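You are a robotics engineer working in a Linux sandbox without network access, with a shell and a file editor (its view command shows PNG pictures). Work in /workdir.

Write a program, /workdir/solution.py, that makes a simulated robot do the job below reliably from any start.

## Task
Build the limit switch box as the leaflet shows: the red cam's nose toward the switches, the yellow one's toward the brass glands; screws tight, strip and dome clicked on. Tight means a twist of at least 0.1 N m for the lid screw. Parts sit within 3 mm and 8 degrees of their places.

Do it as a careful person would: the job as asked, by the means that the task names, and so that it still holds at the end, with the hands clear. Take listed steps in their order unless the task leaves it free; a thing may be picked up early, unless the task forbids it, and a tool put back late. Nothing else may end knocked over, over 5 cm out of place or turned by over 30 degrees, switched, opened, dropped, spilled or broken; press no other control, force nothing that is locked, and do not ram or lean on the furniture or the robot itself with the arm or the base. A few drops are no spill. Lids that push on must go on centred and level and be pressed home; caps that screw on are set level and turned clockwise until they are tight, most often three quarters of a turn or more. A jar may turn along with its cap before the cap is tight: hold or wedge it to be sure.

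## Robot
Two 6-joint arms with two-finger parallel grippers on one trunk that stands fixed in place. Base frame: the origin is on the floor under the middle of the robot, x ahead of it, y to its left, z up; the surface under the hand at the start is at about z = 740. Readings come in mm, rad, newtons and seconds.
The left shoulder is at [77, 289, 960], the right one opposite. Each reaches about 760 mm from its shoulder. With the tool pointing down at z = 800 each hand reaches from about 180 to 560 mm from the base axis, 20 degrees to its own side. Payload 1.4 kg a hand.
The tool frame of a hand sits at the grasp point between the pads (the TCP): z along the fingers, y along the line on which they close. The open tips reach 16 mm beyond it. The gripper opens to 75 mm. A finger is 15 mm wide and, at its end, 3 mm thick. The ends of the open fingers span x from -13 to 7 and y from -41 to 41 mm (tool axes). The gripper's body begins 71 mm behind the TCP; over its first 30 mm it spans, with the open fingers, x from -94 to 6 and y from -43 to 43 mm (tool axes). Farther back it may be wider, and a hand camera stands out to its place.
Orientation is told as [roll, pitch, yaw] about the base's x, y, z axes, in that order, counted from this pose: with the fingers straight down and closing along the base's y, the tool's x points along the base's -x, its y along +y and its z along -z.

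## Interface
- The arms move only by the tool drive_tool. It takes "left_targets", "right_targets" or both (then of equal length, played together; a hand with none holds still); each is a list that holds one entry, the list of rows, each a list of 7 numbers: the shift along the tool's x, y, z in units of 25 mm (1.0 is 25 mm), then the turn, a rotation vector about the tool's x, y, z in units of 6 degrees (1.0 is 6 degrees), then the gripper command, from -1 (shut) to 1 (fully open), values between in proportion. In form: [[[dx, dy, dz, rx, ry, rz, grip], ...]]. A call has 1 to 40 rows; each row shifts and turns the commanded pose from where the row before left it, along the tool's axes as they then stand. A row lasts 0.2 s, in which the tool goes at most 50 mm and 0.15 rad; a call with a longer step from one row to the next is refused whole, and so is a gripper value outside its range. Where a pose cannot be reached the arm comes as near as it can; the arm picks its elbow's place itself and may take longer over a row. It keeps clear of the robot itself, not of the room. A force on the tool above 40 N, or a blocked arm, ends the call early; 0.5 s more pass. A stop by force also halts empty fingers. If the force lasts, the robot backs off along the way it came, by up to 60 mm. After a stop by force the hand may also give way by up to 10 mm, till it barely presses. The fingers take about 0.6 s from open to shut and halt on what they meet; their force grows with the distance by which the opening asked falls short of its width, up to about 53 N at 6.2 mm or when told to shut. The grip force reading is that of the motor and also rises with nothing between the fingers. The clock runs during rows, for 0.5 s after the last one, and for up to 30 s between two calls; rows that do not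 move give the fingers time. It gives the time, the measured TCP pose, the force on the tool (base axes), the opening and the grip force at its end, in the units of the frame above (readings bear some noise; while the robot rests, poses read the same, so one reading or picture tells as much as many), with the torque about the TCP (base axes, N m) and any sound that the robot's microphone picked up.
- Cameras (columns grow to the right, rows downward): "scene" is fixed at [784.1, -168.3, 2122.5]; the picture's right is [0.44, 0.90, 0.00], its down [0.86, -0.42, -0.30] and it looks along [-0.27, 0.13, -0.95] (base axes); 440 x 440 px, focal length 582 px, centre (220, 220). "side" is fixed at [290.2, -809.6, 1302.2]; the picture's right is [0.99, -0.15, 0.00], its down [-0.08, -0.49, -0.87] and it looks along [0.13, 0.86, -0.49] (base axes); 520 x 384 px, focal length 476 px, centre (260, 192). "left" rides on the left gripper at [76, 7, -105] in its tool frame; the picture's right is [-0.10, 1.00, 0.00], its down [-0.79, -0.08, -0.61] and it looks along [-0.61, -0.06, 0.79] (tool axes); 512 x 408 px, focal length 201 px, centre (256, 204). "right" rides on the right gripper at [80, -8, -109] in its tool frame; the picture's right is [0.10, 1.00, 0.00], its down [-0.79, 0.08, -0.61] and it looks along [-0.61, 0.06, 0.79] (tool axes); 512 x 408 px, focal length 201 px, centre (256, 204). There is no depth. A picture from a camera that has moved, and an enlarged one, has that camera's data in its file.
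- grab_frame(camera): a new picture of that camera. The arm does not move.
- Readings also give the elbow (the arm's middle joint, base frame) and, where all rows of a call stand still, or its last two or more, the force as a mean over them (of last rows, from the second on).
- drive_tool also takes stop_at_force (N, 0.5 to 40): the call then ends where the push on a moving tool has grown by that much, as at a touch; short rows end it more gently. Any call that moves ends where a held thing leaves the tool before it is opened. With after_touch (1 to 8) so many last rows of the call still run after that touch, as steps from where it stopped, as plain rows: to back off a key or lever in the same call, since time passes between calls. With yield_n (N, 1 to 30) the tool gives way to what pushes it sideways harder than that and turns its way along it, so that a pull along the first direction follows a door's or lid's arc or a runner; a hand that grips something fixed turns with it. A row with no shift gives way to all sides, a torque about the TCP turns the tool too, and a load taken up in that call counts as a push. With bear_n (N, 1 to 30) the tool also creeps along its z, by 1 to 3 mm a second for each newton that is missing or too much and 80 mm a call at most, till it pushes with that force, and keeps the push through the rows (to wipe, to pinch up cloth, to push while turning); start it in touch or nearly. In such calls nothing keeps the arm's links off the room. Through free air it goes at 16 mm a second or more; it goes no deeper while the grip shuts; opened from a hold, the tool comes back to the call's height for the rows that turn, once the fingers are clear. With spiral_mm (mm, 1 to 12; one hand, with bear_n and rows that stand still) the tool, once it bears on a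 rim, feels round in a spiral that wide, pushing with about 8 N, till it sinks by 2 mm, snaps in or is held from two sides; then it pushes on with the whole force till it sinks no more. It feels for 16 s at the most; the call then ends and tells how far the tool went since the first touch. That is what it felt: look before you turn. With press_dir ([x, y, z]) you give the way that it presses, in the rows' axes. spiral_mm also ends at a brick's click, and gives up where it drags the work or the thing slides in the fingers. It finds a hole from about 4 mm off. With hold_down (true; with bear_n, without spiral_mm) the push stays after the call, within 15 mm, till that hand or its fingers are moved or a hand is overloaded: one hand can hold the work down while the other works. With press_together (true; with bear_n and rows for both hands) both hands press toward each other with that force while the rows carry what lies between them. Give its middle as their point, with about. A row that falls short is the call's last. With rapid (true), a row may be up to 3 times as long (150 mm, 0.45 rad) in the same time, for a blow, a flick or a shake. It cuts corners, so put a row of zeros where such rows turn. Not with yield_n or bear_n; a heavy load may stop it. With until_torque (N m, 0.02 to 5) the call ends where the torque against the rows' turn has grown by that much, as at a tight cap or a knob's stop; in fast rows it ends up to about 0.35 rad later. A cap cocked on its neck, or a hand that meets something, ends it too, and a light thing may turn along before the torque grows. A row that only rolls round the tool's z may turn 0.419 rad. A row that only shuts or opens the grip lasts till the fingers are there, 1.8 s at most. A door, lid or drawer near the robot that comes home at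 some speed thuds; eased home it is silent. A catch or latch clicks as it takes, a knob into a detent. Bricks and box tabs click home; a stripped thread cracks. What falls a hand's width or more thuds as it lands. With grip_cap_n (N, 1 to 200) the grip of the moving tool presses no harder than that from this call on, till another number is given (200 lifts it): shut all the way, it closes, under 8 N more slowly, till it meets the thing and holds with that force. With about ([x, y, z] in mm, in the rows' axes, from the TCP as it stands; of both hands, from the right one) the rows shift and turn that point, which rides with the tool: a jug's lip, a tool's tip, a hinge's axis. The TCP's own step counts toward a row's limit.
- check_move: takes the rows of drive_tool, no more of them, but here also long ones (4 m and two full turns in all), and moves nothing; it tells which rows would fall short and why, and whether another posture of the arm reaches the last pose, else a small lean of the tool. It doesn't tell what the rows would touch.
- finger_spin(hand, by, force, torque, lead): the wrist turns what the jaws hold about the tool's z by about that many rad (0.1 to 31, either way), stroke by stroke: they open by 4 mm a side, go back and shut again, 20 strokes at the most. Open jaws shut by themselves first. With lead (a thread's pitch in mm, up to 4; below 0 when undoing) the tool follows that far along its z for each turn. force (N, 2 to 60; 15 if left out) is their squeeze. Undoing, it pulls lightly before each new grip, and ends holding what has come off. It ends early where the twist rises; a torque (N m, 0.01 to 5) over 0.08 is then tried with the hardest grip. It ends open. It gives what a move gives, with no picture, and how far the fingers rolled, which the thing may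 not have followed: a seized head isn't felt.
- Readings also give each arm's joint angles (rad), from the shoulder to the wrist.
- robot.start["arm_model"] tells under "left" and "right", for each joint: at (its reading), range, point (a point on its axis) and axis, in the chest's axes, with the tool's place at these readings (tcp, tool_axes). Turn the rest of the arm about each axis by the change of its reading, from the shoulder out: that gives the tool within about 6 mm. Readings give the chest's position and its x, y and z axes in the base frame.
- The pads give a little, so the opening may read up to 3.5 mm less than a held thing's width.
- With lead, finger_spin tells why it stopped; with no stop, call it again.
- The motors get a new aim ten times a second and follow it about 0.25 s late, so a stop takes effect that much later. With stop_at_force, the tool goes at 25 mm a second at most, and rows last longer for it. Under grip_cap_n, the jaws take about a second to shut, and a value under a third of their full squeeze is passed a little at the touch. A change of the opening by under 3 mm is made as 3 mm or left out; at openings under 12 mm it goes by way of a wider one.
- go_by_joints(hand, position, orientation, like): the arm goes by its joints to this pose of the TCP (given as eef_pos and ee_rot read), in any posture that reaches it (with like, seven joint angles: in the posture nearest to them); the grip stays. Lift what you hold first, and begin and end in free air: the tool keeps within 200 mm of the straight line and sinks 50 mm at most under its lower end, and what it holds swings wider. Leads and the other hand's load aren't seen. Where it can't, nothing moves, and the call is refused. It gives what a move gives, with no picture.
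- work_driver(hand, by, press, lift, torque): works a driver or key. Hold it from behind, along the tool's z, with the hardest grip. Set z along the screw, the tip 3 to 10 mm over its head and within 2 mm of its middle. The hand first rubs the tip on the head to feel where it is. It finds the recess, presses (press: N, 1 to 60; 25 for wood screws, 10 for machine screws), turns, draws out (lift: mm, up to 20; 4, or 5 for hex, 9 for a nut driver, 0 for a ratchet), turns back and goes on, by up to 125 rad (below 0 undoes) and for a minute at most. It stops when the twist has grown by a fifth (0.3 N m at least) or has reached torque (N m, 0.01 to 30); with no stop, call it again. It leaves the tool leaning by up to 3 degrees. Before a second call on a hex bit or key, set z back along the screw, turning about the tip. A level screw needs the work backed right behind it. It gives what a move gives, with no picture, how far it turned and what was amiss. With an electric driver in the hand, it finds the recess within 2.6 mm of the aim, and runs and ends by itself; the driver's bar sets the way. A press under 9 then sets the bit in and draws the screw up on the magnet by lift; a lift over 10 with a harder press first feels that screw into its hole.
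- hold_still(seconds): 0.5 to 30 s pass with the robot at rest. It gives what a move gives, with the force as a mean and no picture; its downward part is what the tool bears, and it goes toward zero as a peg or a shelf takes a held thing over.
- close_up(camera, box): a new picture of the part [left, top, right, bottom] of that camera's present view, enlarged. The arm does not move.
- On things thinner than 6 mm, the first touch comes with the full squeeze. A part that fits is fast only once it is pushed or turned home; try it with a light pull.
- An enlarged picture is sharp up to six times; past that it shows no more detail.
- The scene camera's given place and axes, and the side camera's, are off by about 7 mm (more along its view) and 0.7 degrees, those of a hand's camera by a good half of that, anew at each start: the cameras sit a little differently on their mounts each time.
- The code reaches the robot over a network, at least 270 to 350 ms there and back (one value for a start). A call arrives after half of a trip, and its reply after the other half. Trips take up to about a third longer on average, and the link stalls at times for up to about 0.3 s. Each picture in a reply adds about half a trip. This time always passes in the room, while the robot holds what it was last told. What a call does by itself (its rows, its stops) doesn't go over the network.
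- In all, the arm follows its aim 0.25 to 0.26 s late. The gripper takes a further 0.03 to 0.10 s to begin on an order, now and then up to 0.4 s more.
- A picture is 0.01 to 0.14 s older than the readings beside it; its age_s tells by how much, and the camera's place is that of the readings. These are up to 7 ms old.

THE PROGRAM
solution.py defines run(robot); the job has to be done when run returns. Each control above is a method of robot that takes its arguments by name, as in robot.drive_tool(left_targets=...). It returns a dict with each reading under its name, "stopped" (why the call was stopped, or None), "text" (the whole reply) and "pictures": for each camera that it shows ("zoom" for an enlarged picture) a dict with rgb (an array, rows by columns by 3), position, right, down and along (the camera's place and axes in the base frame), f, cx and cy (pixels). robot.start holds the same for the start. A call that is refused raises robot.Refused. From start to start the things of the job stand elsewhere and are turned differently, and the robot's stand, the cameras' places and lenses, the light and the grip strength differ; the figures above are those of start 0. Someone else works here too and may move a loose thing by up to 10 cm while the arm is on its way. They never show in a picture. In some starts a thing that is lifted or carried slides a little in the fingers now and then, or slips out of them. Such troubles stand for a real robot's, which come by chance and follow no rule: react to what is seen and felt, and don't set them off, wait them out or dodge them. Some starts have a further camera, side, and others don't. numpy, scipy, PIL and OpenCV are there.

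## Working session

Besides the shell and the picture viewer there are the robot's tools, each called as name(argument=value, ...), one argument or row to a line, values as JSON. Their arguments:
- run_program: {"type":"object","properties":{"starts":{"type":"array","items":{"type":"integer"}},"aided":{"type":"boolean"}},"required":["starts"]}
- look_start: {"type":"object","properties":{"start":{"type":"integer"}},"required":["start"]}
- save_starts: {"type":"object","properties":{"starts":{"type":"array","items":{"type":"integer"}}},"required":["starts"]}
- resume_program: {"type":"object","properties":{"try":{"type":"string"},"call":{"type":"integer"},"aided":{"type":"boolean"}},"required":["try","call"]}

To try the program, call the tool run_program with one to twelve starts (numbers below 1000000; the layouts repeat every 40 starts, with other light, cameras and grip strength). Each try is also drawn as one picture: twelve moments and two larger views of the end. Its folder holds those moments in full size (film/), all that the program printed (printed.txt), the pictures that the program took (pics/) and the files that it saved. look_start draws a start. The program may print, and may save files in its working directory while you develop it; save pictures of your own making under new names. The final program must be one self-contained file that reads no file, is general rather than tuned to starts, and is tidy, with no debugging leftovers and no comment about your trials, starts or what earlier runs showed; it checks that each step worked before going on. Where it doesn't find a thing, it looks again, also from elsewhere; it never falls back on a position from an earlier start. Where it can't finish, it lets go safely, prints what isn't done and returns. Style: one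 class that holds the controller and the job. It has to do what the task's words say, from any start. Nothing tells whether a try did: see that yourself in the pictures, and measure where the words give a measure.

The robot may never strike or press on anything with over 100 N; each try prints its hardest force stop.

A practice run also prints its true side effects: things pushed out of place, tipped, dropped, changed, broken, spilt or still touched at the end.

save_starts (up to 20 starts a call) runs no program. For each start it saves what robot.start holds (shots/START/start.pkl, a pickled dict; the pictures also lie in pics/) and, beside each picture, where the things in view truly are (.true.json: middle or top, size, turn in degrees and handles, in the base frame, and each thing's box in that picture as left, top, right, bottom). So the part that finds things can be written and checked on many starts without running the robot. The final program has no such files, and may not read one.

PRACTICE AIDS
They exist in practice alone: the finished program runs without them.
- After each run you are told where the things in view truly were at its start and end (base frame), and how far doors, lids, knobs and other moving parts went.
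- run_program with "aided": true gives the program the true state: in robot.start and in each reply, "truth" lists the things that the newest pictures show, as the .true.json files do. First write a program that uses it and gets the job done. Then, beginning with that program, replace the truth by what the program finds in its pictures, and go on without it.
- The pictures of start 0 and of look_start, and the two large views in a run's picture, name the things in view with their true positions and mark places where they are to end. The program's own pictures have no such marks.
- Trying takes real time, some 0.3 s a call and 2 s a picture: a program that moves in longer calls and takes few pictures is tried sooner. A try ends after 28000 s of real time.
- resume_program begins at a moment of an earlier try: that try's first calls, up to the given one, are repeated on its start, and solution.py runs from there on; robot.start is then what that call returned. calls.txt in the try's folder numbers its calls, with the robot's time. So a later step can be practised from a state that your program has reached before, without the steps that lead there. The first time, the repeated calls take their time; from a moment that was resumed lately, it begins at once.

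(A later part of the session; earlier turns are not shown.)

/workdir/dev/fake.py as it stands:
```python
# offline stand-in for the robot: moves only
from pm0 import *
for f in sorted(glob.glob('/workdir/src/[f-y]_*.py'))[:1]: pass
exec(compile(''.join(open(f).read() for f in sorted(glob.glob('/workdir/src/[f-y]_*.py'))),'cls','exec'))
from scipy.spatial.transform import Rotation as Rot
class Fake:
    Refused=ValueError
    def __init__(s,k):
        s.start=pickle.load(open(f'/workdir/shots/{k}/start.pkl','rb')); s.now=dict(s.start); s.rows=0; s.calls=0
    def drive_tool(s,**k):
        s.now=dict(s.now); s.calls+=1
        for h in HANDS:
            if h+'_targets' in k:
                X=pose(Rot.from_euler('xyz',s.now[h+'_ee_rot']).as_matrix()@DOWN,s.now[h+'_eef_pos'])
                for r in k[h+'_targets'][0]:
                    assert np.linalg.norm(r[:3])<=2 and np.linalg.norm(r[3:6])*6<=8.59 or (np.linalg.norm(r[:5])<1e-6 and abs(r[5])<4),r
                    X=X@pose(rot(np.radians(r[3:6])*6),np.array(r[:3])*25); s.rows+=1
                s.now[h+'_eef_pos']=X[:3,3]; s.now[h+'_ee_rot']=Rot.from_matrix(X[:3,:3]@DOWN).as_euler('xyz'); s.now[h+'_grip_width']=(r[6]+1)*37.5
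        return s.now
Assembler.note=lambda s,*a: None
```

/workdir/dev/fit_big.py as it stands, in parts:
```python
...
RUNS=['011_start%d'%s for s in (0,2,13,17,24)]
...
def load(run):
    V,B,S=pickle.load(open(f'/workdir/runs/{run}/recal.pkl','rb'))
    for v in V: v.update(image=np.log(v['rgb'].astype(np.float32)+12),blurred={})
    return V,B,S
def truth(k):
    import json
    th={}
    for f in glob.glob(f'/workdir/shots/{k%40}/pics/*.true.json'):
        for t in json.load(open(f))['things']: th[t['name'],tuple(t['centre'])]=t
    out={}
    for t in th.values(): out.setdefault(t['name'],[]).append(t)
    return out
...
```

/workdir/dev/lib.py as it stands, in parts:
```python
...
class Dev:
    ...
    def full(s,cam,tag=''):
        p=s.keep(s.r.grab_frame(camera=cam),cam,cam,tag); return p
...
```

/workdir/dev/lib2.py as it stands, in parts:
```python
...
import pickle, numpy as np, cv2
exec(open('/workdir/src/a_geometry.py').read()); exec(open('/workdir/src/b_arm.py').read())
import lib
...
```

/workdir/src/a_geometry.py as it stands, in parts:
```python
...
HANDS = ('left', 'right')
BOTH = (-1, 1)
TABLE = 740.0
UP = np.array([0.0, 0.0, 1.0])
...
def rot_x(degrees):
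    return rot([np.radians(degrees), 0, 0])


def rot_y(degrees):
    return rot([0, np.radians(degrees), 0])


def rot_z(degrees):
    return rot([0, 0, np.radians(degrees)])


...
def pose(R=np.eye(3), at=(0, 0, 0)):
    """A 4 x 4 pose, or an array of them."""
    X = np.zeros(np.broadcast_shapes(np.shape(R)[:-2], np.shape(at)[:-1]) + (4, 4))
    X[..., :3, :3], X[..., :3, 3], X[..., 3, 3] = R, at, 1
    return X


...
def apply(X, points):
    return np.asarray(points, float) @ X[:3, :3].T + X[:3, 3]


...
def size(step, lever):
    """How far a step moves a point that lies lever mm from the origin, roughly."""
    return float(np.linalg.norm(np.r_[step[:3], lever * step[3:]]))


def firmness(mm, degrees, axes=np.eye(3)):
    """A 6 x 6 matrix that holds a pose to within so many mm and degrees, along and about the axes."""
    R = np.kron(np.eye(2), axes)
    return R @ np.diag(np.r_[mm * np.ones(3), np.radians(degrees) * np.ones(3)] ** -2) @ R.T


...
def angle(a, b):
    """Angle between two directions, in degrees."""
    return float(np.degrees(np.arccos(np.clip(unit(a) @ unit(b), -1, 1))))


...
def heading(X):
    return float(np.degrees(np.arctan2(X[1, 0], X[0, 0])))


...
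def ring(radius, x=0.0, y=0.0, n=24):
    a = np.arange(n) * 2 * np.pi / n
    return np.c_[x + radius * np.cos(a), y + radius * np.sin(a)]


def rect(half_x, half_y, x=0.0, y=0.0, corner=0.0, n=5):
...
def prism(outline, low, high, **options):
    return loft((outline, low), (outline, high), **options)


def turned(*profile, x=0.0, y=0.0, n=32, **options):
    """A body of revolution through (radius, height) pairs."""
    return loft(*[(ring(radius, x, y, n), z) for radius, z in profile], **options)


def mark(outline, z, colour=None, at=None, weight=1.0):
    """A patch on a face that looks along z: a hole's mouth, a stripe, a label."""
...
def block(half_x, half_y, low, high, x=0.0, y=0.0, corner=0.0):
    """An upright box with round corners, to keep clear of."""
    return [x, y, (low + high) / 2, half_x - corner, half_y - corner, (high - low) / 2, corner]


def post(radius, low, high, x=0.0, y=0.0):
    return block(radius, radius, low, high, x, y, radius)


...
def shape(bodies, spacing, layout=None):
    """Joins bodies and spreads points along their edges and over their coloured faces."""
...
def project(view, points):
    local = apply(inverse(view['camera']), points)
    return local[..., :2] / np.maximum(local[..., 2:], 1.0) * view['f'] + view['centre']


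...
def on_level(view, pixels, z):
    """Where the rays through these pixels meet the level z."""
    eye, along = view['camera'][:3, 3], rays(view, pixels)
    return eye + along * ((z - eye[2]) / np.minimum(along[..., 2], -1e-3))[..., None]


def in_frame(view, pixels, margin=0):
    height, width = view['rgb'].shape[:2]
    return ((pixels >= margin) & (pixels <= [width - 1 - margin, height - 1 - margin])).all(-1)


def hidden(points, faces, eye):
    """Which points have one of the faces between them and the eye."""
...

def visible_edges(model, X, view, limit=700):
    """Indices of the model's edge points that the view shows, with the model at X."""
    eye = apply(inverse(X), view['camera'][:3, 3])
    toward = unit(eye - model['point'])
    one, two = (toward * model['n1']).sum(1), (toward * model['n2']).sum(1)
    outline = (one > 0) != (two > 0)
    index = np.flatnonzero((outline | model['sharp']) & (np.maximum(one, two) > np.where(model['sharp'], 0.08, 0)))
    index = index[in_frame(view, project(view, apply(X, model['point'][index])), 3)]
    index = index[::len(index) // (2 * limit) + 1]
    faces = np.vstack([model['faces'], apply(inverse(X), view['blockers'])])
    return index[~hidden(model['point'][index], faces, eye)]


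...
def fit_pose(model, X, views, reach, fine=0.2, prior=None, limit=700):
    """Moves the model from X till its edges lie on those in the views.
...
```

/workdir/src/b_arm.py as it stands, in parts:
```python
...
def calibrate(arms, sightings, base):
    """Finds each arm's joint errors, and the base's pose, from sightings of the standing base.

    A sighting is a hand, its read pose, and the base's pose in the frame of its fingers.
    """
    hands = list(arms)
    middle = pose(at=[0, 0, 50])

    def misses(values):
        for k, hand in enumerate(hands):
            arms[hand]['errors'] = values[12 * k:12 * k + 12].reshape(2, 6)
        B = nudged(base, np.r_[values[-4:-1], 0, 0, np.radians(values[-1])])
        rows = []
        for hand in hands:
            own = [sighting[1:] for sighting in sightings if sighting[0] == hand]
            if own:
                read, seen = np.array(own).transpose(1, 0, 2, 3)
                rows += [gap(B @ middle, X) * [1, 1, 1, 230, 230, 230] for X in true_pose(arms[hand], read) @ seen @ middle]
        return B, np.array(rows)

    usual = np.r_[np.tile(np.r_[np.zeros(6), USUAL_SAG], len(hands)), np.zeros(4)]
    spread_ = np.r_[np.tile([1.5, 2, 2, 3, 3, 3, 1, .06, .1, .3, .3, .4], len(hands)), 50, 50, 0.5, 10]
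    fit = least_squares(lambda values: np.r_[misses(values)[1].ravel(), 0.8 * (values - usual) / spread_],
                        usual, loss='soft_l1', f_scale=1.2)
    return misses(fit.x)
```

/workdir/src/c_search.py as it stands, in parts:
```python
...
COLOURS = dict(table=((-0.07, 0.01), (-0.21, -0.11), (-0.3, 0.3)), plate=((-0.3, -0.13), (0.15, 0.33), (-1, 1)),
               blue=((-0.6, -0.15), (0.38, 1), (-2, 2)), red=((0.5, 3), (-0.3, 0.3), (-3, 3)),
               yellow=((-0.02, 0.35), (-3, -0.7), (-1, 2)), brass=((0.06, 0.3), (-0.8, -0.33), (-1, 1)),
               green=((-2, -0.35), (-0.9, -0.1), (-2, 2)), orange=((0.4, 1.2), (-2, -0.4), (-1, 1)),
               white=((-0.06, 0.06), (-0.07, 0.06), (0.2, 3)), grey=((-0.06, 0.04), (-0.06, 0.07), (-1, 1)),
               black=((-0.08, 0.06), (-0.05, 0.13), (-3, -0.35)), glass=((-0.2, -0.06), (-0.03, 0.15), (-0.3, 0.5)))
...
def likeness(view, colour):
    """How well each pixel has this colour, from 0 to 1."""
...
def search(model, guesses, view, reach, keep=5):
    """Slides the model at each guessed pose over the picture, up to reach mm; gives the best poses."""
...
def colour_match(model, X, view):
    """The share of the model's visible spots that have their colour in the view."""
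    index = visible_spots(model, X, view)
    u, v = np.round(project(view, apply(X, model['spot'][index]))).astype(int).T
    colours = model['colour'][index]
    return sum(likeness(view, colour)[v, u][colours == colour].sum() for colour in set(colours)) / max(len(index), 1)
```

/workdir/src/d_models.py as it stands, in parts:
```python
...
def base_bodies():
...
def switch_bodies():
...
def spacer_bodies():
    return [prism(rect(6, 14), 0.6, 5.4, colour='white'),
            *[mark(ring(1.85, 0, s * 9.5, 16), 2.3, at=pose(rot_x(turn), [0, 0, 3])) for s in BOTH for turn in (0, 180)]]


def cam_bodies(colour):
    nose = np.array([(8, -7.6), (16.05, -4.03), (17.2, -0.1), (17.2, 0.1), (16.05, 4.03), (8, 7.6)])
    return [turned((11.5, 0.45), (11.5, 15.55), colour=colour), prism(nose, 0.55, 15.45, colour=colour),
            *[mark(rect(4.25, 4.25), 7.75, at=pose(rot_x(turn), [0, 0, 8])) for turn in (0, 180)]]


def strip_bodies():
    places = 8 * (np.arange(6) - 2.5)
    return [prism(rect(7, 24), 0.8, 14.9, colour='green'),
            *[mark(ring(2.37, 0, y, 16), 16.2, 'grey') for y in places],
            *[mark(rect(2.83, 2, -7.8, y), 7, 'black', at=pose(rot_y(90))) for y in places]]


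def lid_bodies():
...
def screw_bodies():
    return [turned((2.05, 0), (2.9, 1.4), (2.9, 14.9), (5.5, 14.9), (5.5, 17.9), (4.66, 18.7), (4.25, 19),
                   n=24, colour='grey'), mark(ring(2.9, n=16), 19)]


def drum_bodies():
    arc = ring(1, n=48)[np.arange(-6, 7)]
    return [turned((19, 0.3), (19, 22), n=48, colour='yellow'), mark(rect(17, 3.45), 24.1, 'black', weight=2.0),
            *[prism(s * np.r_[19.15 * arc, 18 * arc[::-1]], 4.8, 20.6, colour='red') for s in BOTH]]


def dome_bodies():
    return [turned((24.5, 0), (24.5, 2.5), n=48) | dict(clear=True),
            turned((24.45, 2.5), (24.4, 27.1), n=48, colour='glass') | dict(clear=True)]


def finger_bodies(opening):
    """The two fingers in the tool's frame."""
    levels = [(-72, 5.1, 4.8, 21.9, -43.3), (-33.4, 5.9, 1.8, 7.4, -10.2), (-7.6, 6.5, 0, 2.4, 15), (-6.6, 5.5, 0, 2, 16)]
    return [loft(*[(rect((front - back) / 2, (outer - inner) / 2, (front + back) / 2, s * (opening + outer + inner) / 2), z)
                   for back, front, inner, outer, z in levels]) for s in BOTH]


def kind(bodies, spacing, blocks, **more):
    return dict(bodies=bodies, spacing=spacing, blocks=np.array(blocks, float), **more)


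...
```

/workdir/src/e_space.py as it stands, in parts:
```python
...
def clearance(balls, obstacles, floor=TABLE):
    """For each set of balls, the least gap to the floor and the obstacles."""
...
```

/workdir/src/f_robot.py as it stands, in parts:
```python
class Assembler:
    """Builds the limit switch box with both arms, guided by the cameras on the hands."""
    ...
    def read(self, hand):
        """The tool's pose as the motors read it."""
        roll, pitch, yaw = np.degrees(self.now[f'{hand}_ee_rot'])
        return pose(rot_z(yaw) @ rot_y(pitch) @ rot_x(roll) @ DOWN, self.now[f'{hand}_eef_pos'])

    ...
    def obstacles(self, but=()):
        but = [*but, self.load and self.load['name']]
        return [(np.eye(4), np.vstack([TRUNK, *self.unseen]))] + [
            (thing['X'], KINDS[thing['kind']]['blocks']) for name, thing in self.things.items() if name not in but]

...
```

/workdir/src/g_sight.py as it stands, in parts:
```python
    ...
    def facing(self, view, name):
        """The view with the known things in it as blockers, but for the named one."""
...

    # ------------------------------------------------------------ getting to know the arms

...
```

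View /tmp/m.png

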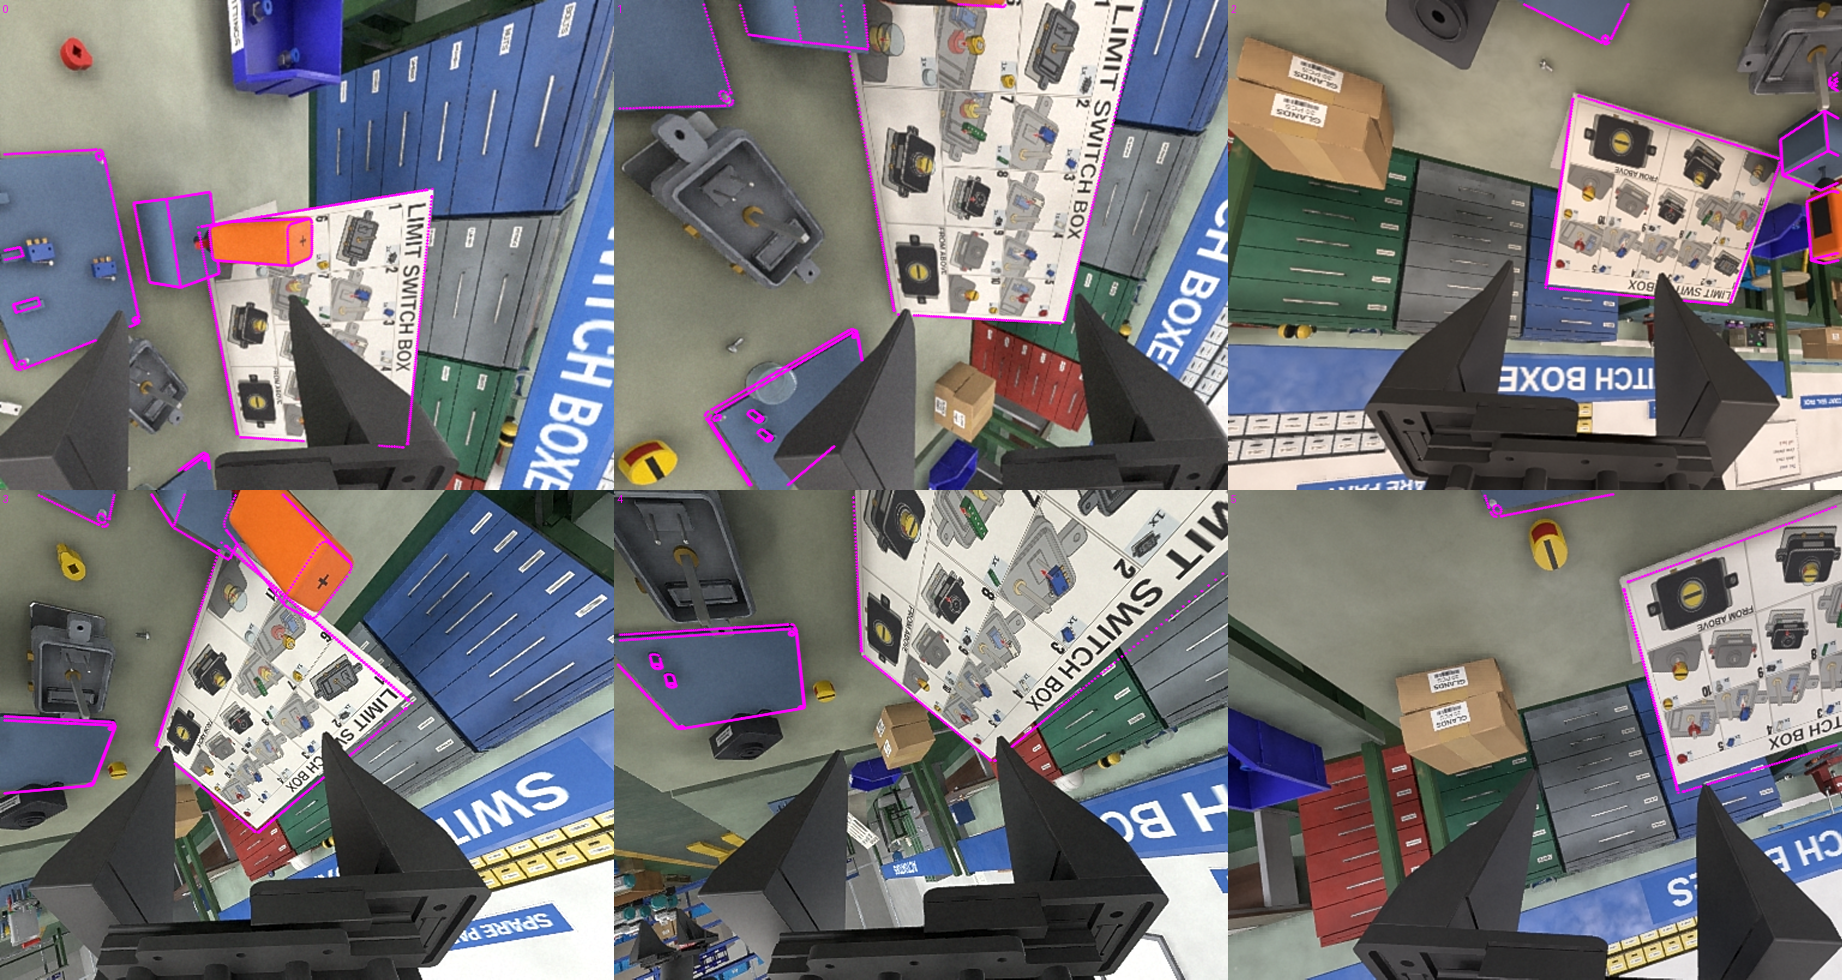

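```bash
cd /workdir && export OMP_NUM_THREADS=1 OPENBLAS_NUM_THREADS=1; python3 - <<'E'
import re
p='/workdir/src/d_models.py'; s=open(p).read()
s=s[:s.index('def kind(')]
s=s.replace('''def finger_bodies(opening):''','''def plate_bodies(half_x, half_y):
    return [prism(rect(half_x, half_y, corner=5), 0, 8, colour='plate'),
            *[mark(ring(3.7, a * (half_x - 7), b * (half_y - 7), 12), 9.5, weight=2.0) for a in BOTH for b in BOTH]]


def finger_bodies(opening):''')
s+='''def grip(centre, width, headings=(90,), rise=0):
    """Ways to pinch a part: the point between the pads, the line on which they close, and its width there."""
    return [(np.array(centre, float), rot_z(turn) @ rot_y(-rise) @ [1, 0, 0], width) for turn in headings]


def spins(count):
    return [pose(rot_z(360 * k / count)) for k in range(count)]


def kind(colour, bodies, spacing, blocks, rests=(), twins=spins(1), grips=(), squeeze=30):
    """What is known of a kind of thing.

    rests are the ways it may lie besides upright; twins are the poses in which it is the same as
    it is; squeeze is the force to hold it with.
    """
    return dict(colour=colour, bodies=bodies, spacing=spacing, blocks=np.array(blocks, float),
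                rests=[np.eye(3), *rests], twins=np.array(twins), grips=list(grips), squeeze=squeeze)


def flips(height, twins):
    return twins + [twin @ pose(rot_x(180), height * UP) for twin in twins]


ALL_ROUND = range(0, 180, 15)
RIBS, TUBES = (-40, 15, 70), (35, 75)
KINDS = {
    'base': kind('grey', base_bodies(), 1.5, [
        block(70, 44, 0, 36, corner=5), block(4, 4, 36, 113), block(10.4, 28.3, 36, 43.3, 35), block(32, 4, 31, 46, 0, -46),
        *[part for s in BOTH for part in (block(3.5, 40, 36, 52.6, s * 58.5), block(58, 3.5, 36, 52.6, 0, s * 40.5),
                                          block(13, 11, 36, 47, s * 74.5, corner=5), post(1.5, 36, 70, -35, s * 9.5))]]),
    'leaflet': kind('white', [prism(rect(153, 209, 153), -3, 0, colour='white', at=pose(rot_y(-59), 1.5 * UP))], 5,
                    [block(104 - 0.3 * z, 214, 0, z + 20, 96 + 0.3 * z) for z in range(0, 260, 20)]),
    'driver': kind('orange', [prism(rect(20, 20, corner=6), 120, 224, colour='orange'), prism(rect(35, 53), 0, 69.5, colour='plate')],
                   2.5, [block(37, 55, 0, 72), block(30, 26, 0, 232, -3, corner=12)], twins=spins(2)),
    'rib plate': kind('plate', plate_bodies(82.5, 107) + [prism(rect(13, 5, -50, y), 8, 14, weight=3.0) for y in RIBS], 2.5,
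                      [block(82.5, 107, 0, 8, corner=5), *[block(13, 5, 8, 14, -50, y) for y in RIBS]]),
    'tube plate': kind('plate', plate_bodies(110, 106) + [body for y in TUBES for body in (
        turned((6.5, 8), (6.5, 25), x=-70, y=y, n=16, weight=4.0), mark(ring(3.3, -70, y, 12), 25, weight=6.0))], 2.5,
                       [block(110, 106, 0, 8, corner=5), *[post(7, 8, 26, -70, y) for y in TUBES]]),
    'lid': kind('black', lid_bodies(), 1.5,
                [block(62.2, 44.2, 0, 43, corner=12.6), block(87.6, 11, 0, 5.2, corner=5), post(27.5, 43, 53), post(21.8, 53, 57)],
                grips=grip((0, 0, 48.5), 55, ALL_ROUND), squeeze=200),
    'drum': kind('yellow', drum_bodies(), 0.8, [post(19, 0, 24)], [rot_x(180), rot_x(90), rot_y(90)], spins(2),
                 grip((0, 0, 13), 38, ALL_ROUND)),
    'dome': kind('glass', dome_bodies(), 0.8, [post(24.5, 0, 30)], [rot_x(90)], spins(24),
                 grip((0, 0, 15), 49, ALL_ROUND), squeeze=20),
    **{f'{colour} cam': kind(colour, cam_bodies(colour), 0.6, [post(11.5, 0, 16), block(9, 6, 0, 16, 8.2, corner=4)],
                             [rot_x(90) @ rot_z(-24)], flips(16, spins(1)),
                             [way for z in (8, 12, 4) for way in grip((0, 0, z), 23, (90, 75, 105))] + grip((2, 0, 8), 16, [0], 90))
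       for colour in ('red', 'yellow')},
    'strip': kind('green', strip_bodies(), 0.6, [block(7, 24, 0, 16)], [rot_y(90), rot_y(-90), rot_x(180)],
                  grips=grip((0, 0, 10.5), 14, [0]) + grip((0, 0, 10.5), 48) + grip((0, 0, 8), 48)),
    'switch': kind('blue', switch_bodies(), 0.5, [block(8, 14, 0, 10, 2), block(14, 11.5, 2.5, 7.5, 3.3)],
                   [rot_x(180), rot_x(90), rot_x(-90)], grips=grip((1, 0, 5), 28) + grip((2, 0, 5), 10, [0], 90)),
    'spacer': kind('white', spacer_bodies(), 0.5, [block(6, 14, 0, 6)], [rot_y(90), rot_x(90)], flips(6, spins(2)),
                   grip((0, 0, 3), 28) + grip((0, 0, 3), 12, [0])),
    'screw': kind('grey', screw_bodies(), 0.35, [post(2.9, 0, 15), post(5.5, 15, 19)], [rot_y(78), rot_x(180)], spins(24),
                  grip((0, 0, 16.5), 11)),
}


@functools.cache
def model_of(name):
    model = shape(KINDS[name]['bodies'], KINDS[name]['spacing'])
    middle = (model['point'].min(0) + model['point'].max(0)) / 2
    return dict(model, middle=middle, radius=np.linalg.norm(model['point'] - middle, axis=1).max())


@functools.cache
def fingers_at(opening):
    return shape(finger_bodies(opening), 0.7)
'''
open(p,'w').write(s)
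p='/workdir/src/b_arm.py'; s=open(p).read()
s=s.replace("    hands = list(arms)\n    middle = pose(at=[0, 0, 50])\n","    hands, middle = list(arms), pose(at=50 * UP)\n    base = pose(rot_z(heading(base)), [*base[:2, 3], TABLE])\n")
open(p,'w').write(s)
E
cat > src/e_tfind.py <<'E'


# ---------------------------------------------------------------- finding things on the table

def table_tint(view):
    """How far this camera's picture of the table is off the table's usual colour."""
    red, green, blue = view['image'].reshape(-1, 3).T
    off = np.c_[red - green, blue - green] - np.mean(COLOURS['table'][:2], 1)
    tint = np.zeros(2)
    for spread_ in (0.1, 0.06, 0.04):
        weight = np.exp(-0.5 * (((off - tint) / [spread_, 1.5 * spread_]) ** 2).sum(1)) * (green > np.median(green) - 0.3)
        tint = weight @ off / (weight.sum() + 1e-3 * len(weight))
    return tint


def resting(name, R, place):
    """The pose of a thing that lies on the table turned by R, with its middle over this place."""
    model = model_of(name)
    return pose(R, [*(place - R @ model['middle'])[:2], TABLE - (model['point'] @ R[2]).min()])


def leads(name, view, centre, reach, height):
    """Places within reach of the centre where the view shows a patch of this kind's colour and size."""
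    model, colour = model_of(name), KINDS[name]['colour']
    extent = np.sqrt(np.var(model['spot'][model['colour'] == colour], 0).sum())
    pitch = extent / 5
    steps = np.arange(-reach - 2 * extent, reach + 2 * extent, pitch)
    grid = np.stack([*np.meshgrid(centre[0] + steps, centre[1] + steps), np.full((len(steps),) * 2, height)], -1)
    blur = 0.4 * pitch * view['f'] / np.linalg.norm(centre - view['camera'][:3, 3])
    like = cv2.remap(cv2.GaussianBlur(likeness(view, colour), (0, 0), blur),
                     project(view, grid).astype(np.float32), None, cv2.INTER_LINEAR)
    heat = cv2.GaussianBlur(like, (0, 0), 2.5) - 0.8 * cv2.GaussianBlur(like, (0, 0), 7)
    peak = (heat == cv2.dilate(heat, np.ones((9, 9)))) & (heat > 0.05) & (np.abs(grid - centre)[..., :2].max(-1) < reach)
    return list(zip(heat[peak], grid[peak]))


def quality(name, X, views, score):
    """How sure a fit is: by its edges' score, its colours, and how much of the thing shows."""
    model = model_of(name)
    shown = [len(visible_edges(model, X, view, 100)) / max(len(visible_edges(model, X, open_view(view, X, model), 100)), 1)
             for view in views]
    return (score + 0.3 * np.mean([colour_match(model, X, view) for view in views])) * min(1.0, 0.4 + max(shown))


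def recognise(name, view, place, reach):
    """The best fit in one view of a thing that lies about this place: its quality and pose."""
    model, best = model_of(name), (0.0, None)
    small = model['radius'] < 50
    for number, rest in enumerate(KINDS[name]['rests']):
        round_ = len(KINDS[name]['twins']) > 4 and abs(rest[2, 2]) > 0.99
        guesses = [resting(name, rot_z(turn) @ rest, place) for turn in range(0, 1 if round_ else 360, 15 if small else 10)]
        for X in search(model, guesses, view, reach, 3):
            eye, middle = view['camera'][:3, 3], apply(X, model['middle'])
            level = apply(guesses[0], model['middle'])[2]
            X = resting(name, rot_z(heading(X @ pose(rest.T))) @ rest, on_level(view, project(view, middle), level))
            prior = X, firmness([30, 30, 6], [12, 12, 30] if small else [2, 2, 20])
            X, score, _ = fit_pose(model, X, [view], 0.2 * model['radius'], max(0.4, model['radius'] / 100), prior, 150)
            best = max(best, (quality(name, X, [view], score) - 0.04 * (number > 0), X), key=lambda fit: fit[0])
    return best
E
python3 - <<'E'
p='/workdir/src/e_tfind.py'; s=open(p).read()
s=s.replace('''    model = model_of(name)
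    shown = [len(visible_edges(model, X, view, 100)) / max(len(visible_edges(model, X, open_view(view, X, model), 100)), 1)
             for view in views]
    return (score + 0.3 * np.mean([colour_match(model, X, view) for view in views])) * min(1.0, 0.4 + max(shown))
''','''    model = model_of(name)
    shown = max(in_sight(view, apply(X, model['point'][::len(model['point']) // 60])).mean() for view in views)
    return (score + 0.3 * np.mean([colour_match(model, X, view) for view in views])) * min(1.0, 0.4 + shown)
''').replace("            eye, middle = view['camera'][:3, 3], apply(X, model['middle'])\n","            middle = apply(X, model['middle'])\n")
open(p,'w').write(s)
p='/workdir/src/a_geometry.py'; s=open(p).read()
s=s.replace('''def visible_edges(''','''def in_sight(view, points):
    return in_frame(view, project(view, points)) & ~hidden(points, view['blockers'], view['camera'][:3, 3])


def visible_edges(''')
open(p,'w').write(s)
p='/workdir/src/g_sight.py'; s=open(p).read()
s=s.replace('''    # ------------------------------------------------------------ getting to know''','''    def candidates(self, name, cells, tries):
        """Likely poses of a kind of thing in these views of table cells, each with its quality, best first."""
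        model, found = model_of(name), []
        height = TABLE + model['spot'][model['colour'] == KINDS[name]['colour'], 2].mean() * (model['radius'] > 50) + 9
        places = [(heat, place, view) for view, centre, reach in cells for heat, place in leads(name, view, centre, reach, height)]
        for _, place, view in sorted(places, key=lambda lead: -lead[0]):
            if len(found) < tries and not self.taken(place) and all(np.linalg.norm(place - earlier) > 0.5 * model['radius']
                                                                    for *_, earlier in found):
                view = self.facing(view, None)
                if in_sight(view, place[None])[0]:
                    found.append((*recognise(name, view, place, 0.7 * model['radius']), place))
        return sorted([fit[:2] for fit in found if fit[0] > 0], key=lambda fit: -fit[0])

    def taken(self, place):
        return clearance(np.array([[[*place, 0]]]), self.obstacles()[1:], 0)[0] < 0

    # ------------------------------------------------------------ getting to know''')
open(p,'w').write(s)
E
cd dev; python3 fit_big.py; cat > /tmp/t.py <<'E'
import sys; sys.path.insert(0,'/workdir/dev')
from fit_big import *
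from fake import Assembler, Fake
import fake
TN={'base':'switch box base','lid':'switch box lid','drum':'beacon drum','dome':'clear dome','strip':'terminal strip','switch':'micro switch','spacer':'switch spacer','screw':'lid screw','driver':'electric cross screwdriver'}
for run in RUNS:
    k=int(run[9:]); V,B,S=load(run); T=truth(k); a=Assembler(Fake(k)); t0=time.time()
    tint={h:table_tint(a.lens[h]) for h in HANDS}; print(run,tint)
    for v in V: v['tint'][:2]=tint[v['hand']]
    t=T['switch box base'][0]; off=B[:3,3]-[*t['centre'][:2],740]
    by=lambda tag,reach:[(v,v['point'],reach) for v in V if v['tag']==tag]
    for name,cells,n,tries in [('base',by('first',220),1,4),('driver',by('tall',300),1,2),('leaflet',by('tall',300),1,3),('lid',by('cell',110),1,3),('tube plate',by('first',400)+by('tall',400),1,3),('rib plate',by('first',400)+by('tall',400),1,3)]+[(n,by('cell',100),1+(n in('switch','screw')),8 if n=='screw' else 4) for n in('drum','dome','red cam','yellow cam','strip','switch','spacer','screw')]:
        t1=time.time(); F=a.candidates(name,cells,tries); s=''
        for i,(q,X) in enumerate(F[:n+1]):
            if i<n: a.things[f'{name} {i}']=dict(kind=name,X=X)
            c=apply(X,model_of(name)['middle'])-off; tt=T.get(TN.get(name,name))
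            if tt and i<n:
                t=min(tt,key=lambda t:np.linalg.norm(c-t['centre'])); s+=f" {q:.2f} {(c-t['centre']).round(0)} yaw {(heading(X)-t['yaw']+180)%360-180:.0f} tilt {angle(X[:3,2],UP):.0f}/{t['tilt']} |"
            else: s+=f' ({q:.2f} {c.round(0)} {heading(X):.0f})'
        print('  ',name,s,f'{time.time()-t1:.1f}s')
E
python3 /tmp/t.py
```

```text
011_start0 [0.78 1.35 0.82 1.79 0.86 0.75] [1.72 4.52 2.3  4.86 1.77 2.44]
011_start2 [0.72 0.66 1.14 0.95 1.3  0.82] [2.62 1.7  2.87 2.27 3.08 1.98]
011_start13 [0.58 0.73 0.61 0.87 0.77 0.48] [1.8  1.58 1.64 2.   2.98 1.14]
011_start17 [0.89 1.19 0.8  1.05 0.72 0.54] [3.35 2.47 1.53 2.63 1.32 1.11]
011_start24 [0.62 1.33 0.75 1.   0.92 0.41] [1.77 3.44 2.45 2.77 2.57 1.34]
011_start0 {'left': array([0.02, 0.05]), 'right': array([0.07, 0.01])}
   base  0.89 [-1. -6. -2.] yaw 0 tilt 0/0 | (0.51 [ 603. -323.  795.] -13) 0.5s
   driver  1.07 [  1.  -0. -49.] yaw 91 tilt 1/0 | (0.41 [ 769. -117.  849.] -120) 0.2s
   leaflet  1.10 [-20.  -6.  -5.] yaw 92 tilt 1/0 | (0.26 [602. -59. 861.] 83) 0.2s
   lid  1.04 [-5. -6. -9.] yaw -179 tilt 4/4 | (0.56 [180.  14. 769.] 114) 0.5s
   tube plate  (1.05 [ 489. -249.  745.] -176) (0.81 [379. 255. 748.] -177) 0.4s
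   rib plate  (0.98 [409. 256. 740.] 3) (0.65 [1203.  365.  750.] -89) 0.4s
   drum  1.04 [-1. -3.  1.] yaw -0 tilt 0/0 | (0.47 [ 712. -646.  751.] 90) 0.9s
   dome  0.77 [-5. -8. -2.] yaw -117 tilt 10/15 | (0.67 [341. 167. 767.] -177) 0.5s
   red cam  1.03 [-7.  1. -6.] yaw 1 tilt 1/0 | 0.2s
   yellow cam  0.99 [-8.  0. -1.] yaw 0 tilt 2/0 | (0.85 [378. 275. 775.] 0) 0.5s
   strip  1.16 [-4. -1.  1.] yaw 180 tilt 178/0 | 0.4s
   switch  1.08 [-6.  3.  0.] yaw 1 tilt 9/14 | 1.01 [-5.  3. -4.] yaw 1 tilt 1/0 | 0.8s
   spacer  0.99 [-8.  3.  3.] yaw -1 tilt 5/0 | (0.83 [697. 548. 739.] -159) 0.7s
   screw  0.75 [266. 607.   2.] yaw -162 tilt 83/78 | 0.74 [267. 615.   1.] yaw -1 tilt 79/78 | (0.74 [692. 514. 746.] 71) 0.9s
011_start2 {'left': array([0.  , 0.05]), 'right': array([0.02, 0.08])}
   base  0.91 [-3. -1. -1.] yaw 1 tilt 1/0 | (0.48 [ 439. -307.  803.] 58) 0.5s
   driver  1.19 [ -7.   5. -45.] yaw 91 tilt 2/0 | 0.1s
   leaflet  0.90 [ 319. -120.   -3.] yaw 146 tilt 5/0 | 0.1s
   lid  1.11 [-11.  -3.  -7.] yaw -0 tilt 4/4 | (0.53 [698.  17. 773.] -149) 0.6s
   tube plate  (1.01 [ 446. -154.  741.] 7) 0.2s
   rib plate  (0.60 [ 441. -127.  749.] 97) 0.2s
   drum  1.06 [-7. -6. -7.] yaw 0 tilt 1/0 | (0.57 [681. -12. 752.] 89) 1.6s
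   dome  1.00 [-4. -4. -3.] yaw 81 tilt 2/0 | (0.82 [528. -53. 765.] -84) 0.5s
   red cam  1.06 [-4. -2.  1.] yaw -0 tilt 2/0 | (0.55 [671. 264. 760.] -144) 0.8s
   yellow cam  1.05 [-4. -0. -4.] yaw 1 tilt 0/0 | (0.77 [ 623. -562.  738.] -176) 0.8s
   strip  1.18 [-6.  0.  1.] yaw 180 tilt 178/0 | (0.78 [ 605. -575.  752.] -88) 1.4s
   switch  1.08 [-6.  2. -2.] yaw 1 tilt 3/0 | 1.08 [-6.  2. -1.] yaw -1 tilt 5/0 | 0.8s
   spacer  1.13 [-6.  0. -1.] yaw -180 tilt 6/0 | (0.86 [689. 259. 750.] -72) 1.1s
   screw  0.77 [ 191. -135.    4.] yaw 20 tilt 169/78 | 0.66 [-135.   78.   -3.] yaw 103 tilt 79/78 | (0.64 [ 190. -344.  754.] -3) 1.3s
011_start13 {'left': array([0.01, 0.02]), 'right': array([ 0.03, -0.  ])}
   base  0.88 [-1.  3. -1.] yaw -1 tilt 0/0 | (0.50 [ 497. -326.  807.] 74) 0.7s
   driver  1.07 [  1.   4. -49.] yaw 91 tilt 1/0 | (0.42 [ 394. -141.  859.] -6) 0.2s
   leaflet  1.03 [-22.  -4.  -1.] yaw 90 tilt 2/0 | (0.84 [828.  -2. 880.] 167) 0.3s
   lid  1.06 [-6. -2. -2.] yaw -0 tilt 0/0 | (0.35 [ 138. -228.  776.] 83) 0.7s
   tube plate  (1.06 [ 427. -277.  746.] 173) (0.73 [1258.  320.  751.] -98) 0.5s
   rib plate  (0.98 [440. 236. 742.] -8) (0.67 [ 428. -254.  753.] 83) 0.5s
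   drum  1.11 [-6.  1.  1.] yaw 180 tilt 2/0 | (0.39 [508.  59. 752.] -146) 1.1s
   dome  0.87 [-7.  4.  1.] yaw 149 tilt 5/0 | (0.73 [ 517. -197.  763.] -8) 0.6s
   red cam  1.06 [-2.  5. -2.] yaw -2 tilt 2/0 | 0.3s
   yellow cam  0.98 [-1.  2.  1.] yaw -0 tilt 2/0 | (0.65 [688. 604. 750.] 2) 0.5s
   strip  1.10 [-0.  3. -2.] yaw 178 tilt 177/0 | (0.55 [260. 603. 749.] 173) 0.7s
   switch  1.08 [-1.  5. -2.] yaw -1 tilt 1/0 | 1.03 [ 2.  5. -4.] yaw -1 tilt 1/0 | 0.9s
   spacer  1.14 [-0.  3. -0.] yaw -1 tilt 6/0 | (0.92 [ 693. -585.  754.] 80) 0.9s
   screw  0.82 [ 259. -637.   -6.] yaw -137 tilt 77/78 | 0.76 [ 250. -602.    4.] yaw 138 tilt 5/78 | (0.74 [ 697. -582.  748.] -1) 1.1s
011_start17 {'left': array([0.04, 0.05]), 'right': array([0.05, 0.05])}
   base  0.98 [-2. -5. -2.] yaw -1 tilt 0/0 | (0.89 [357. -60. 795.] -91) 0.6s
   driver  1.03 [  1.   6. -49.] yaw -91 tilt 0/0 | 0.2s
   leaflet  0.98 [-10.  -4.  -6.] yaw 92 tilt 3/0 | (0.94 [ 897. -129.  869.] 166) 0.3s
   lid  1.08 [-6. -4. -5.] yaw 179 tilt 0/0 | (0.45 [141. 124. 772.] 89) 0.6s
   tube plate  (1.07 [ 425. -338.  743.] -2) (0.57 [413. 164. 748.] 0) 0.4s
   rib plate  (1.05 [387. 169. 739.] -2) (0.74 [ 424. -313.  749.] 88) 0.4s
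   drum  1.13 [-4. -3. -3.] yaw 0 tilt 0/0 | (0.46 [631. 577. 768.] -89) 1.1s
   dome  0.88 [-9. -1. -3.] yaw -124 tilt 5/0 | (0.67 [ 506. -244.  766.] -4) 0.7s
   red cam  1.04 [ 2.  6. -2.] yaw -1 tilt 3/0 | (0.49 [ 512. -150.  747.] -83) 0.4s
   yellow cam  0.91 [  5.   2. -14.] yaw 2 tilt 90/90 | (0.85 [359. 195. 766.] -180) 0.8s
   strip  1.19 [-3. -1. -2.] yaw 156 tilt 88/0 | 0.4s
   switch  1.12 [-0.  1. -3.] yaw -1 tilt 15/14 | 1.02 [-1.  1. -4.] yaw -1 tilt 6/0 | 0.8s
   spacer  1.14 [-1.  1. -6.] yaw -0 tilt 1/0 | (0.63 [387.   8. 755.] 88) 1.1s
   screw  0.70 [-68.  37.   5.] yaw -139 tilt 11/78 | 0.68 [-313. -140.    8.] yaw -96 tilt 9/78 | (0.66 [354.  19. 756.] -96) 0.9s
011_start24 {'left': array([0.03, 0.02]), 'right': array([0.02, 0.01])}
   base  0.83 [ 4. -2. -1.] yaw -1 tilt 1/0 | (0.49 [ 640. -111.  794.] 78) 0.8s
   driver  0.97 [  5.   4. -49.] yaw 89 tilt 1/0 | 0.2s
   leaflet  0.90 [148.  -9.  -2.] yaw 145 tilt 2/0 | (0.84 [944. -25. 871.] 61) 0.4s
   lid  1.09 [-6. -3. -5.] yaw -1 tilt 1/0 | (0.57 [707. -24. 764.] -82) 0.8s
   tube plate  (1.04 [ 407. -300.  743.] 4) (1.04 [ 410. -302.  745.] 4) 0.6s
   rib plate  (0.78 [ 405. -276.  750.] 94) (0.49 [ 437. -294.  749.] 11) 0.6s
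   drum  1.01 [-8.  1. -2.] yaw 180 tilt 13/13 | (0.67 [ 650. -109.  747.] 45) 1.6s
   dome  1.04 [-6.  2. -0.] yaw 72 tilt 3/11 | (0.70 [381. 296. 765.] -87) 0.5s
   red cam  1.07 [ 1.  4. -9.] yaw -2 tilt 2/0 | 0.2s
   yellow cam  0.99 [ 2. -0.  4.] yaw 0 tilt 3/0 | (0.72 [622. 630. 747.] 15) 0.7s
   strip  1.08 [1. 1. 4.] yaw -1 tilt 175/0 | 0.4s
   switch  1.10 [2. 3. 1.] yaw -1 tilt 3/0 | 1.10 [ 3.  3. -1.] yaw -1 tilt 1/0 | (0.60 [673. 501. 754.] -136) 1.1s
   spacer  1.11 [-4.  1.  1.] yaw -180 tilt 2/0 | (0.84 [606. 450. 760.] 96) 1.0s
   screw  0.86 [-39.  84.   9.] yaw 98 tilt 173/78 | 0.75 [ 68. 266.   4.] yaw -128 tilt 171/78 | (0.74 [603. 478. 744.] -152) 0.9s
```

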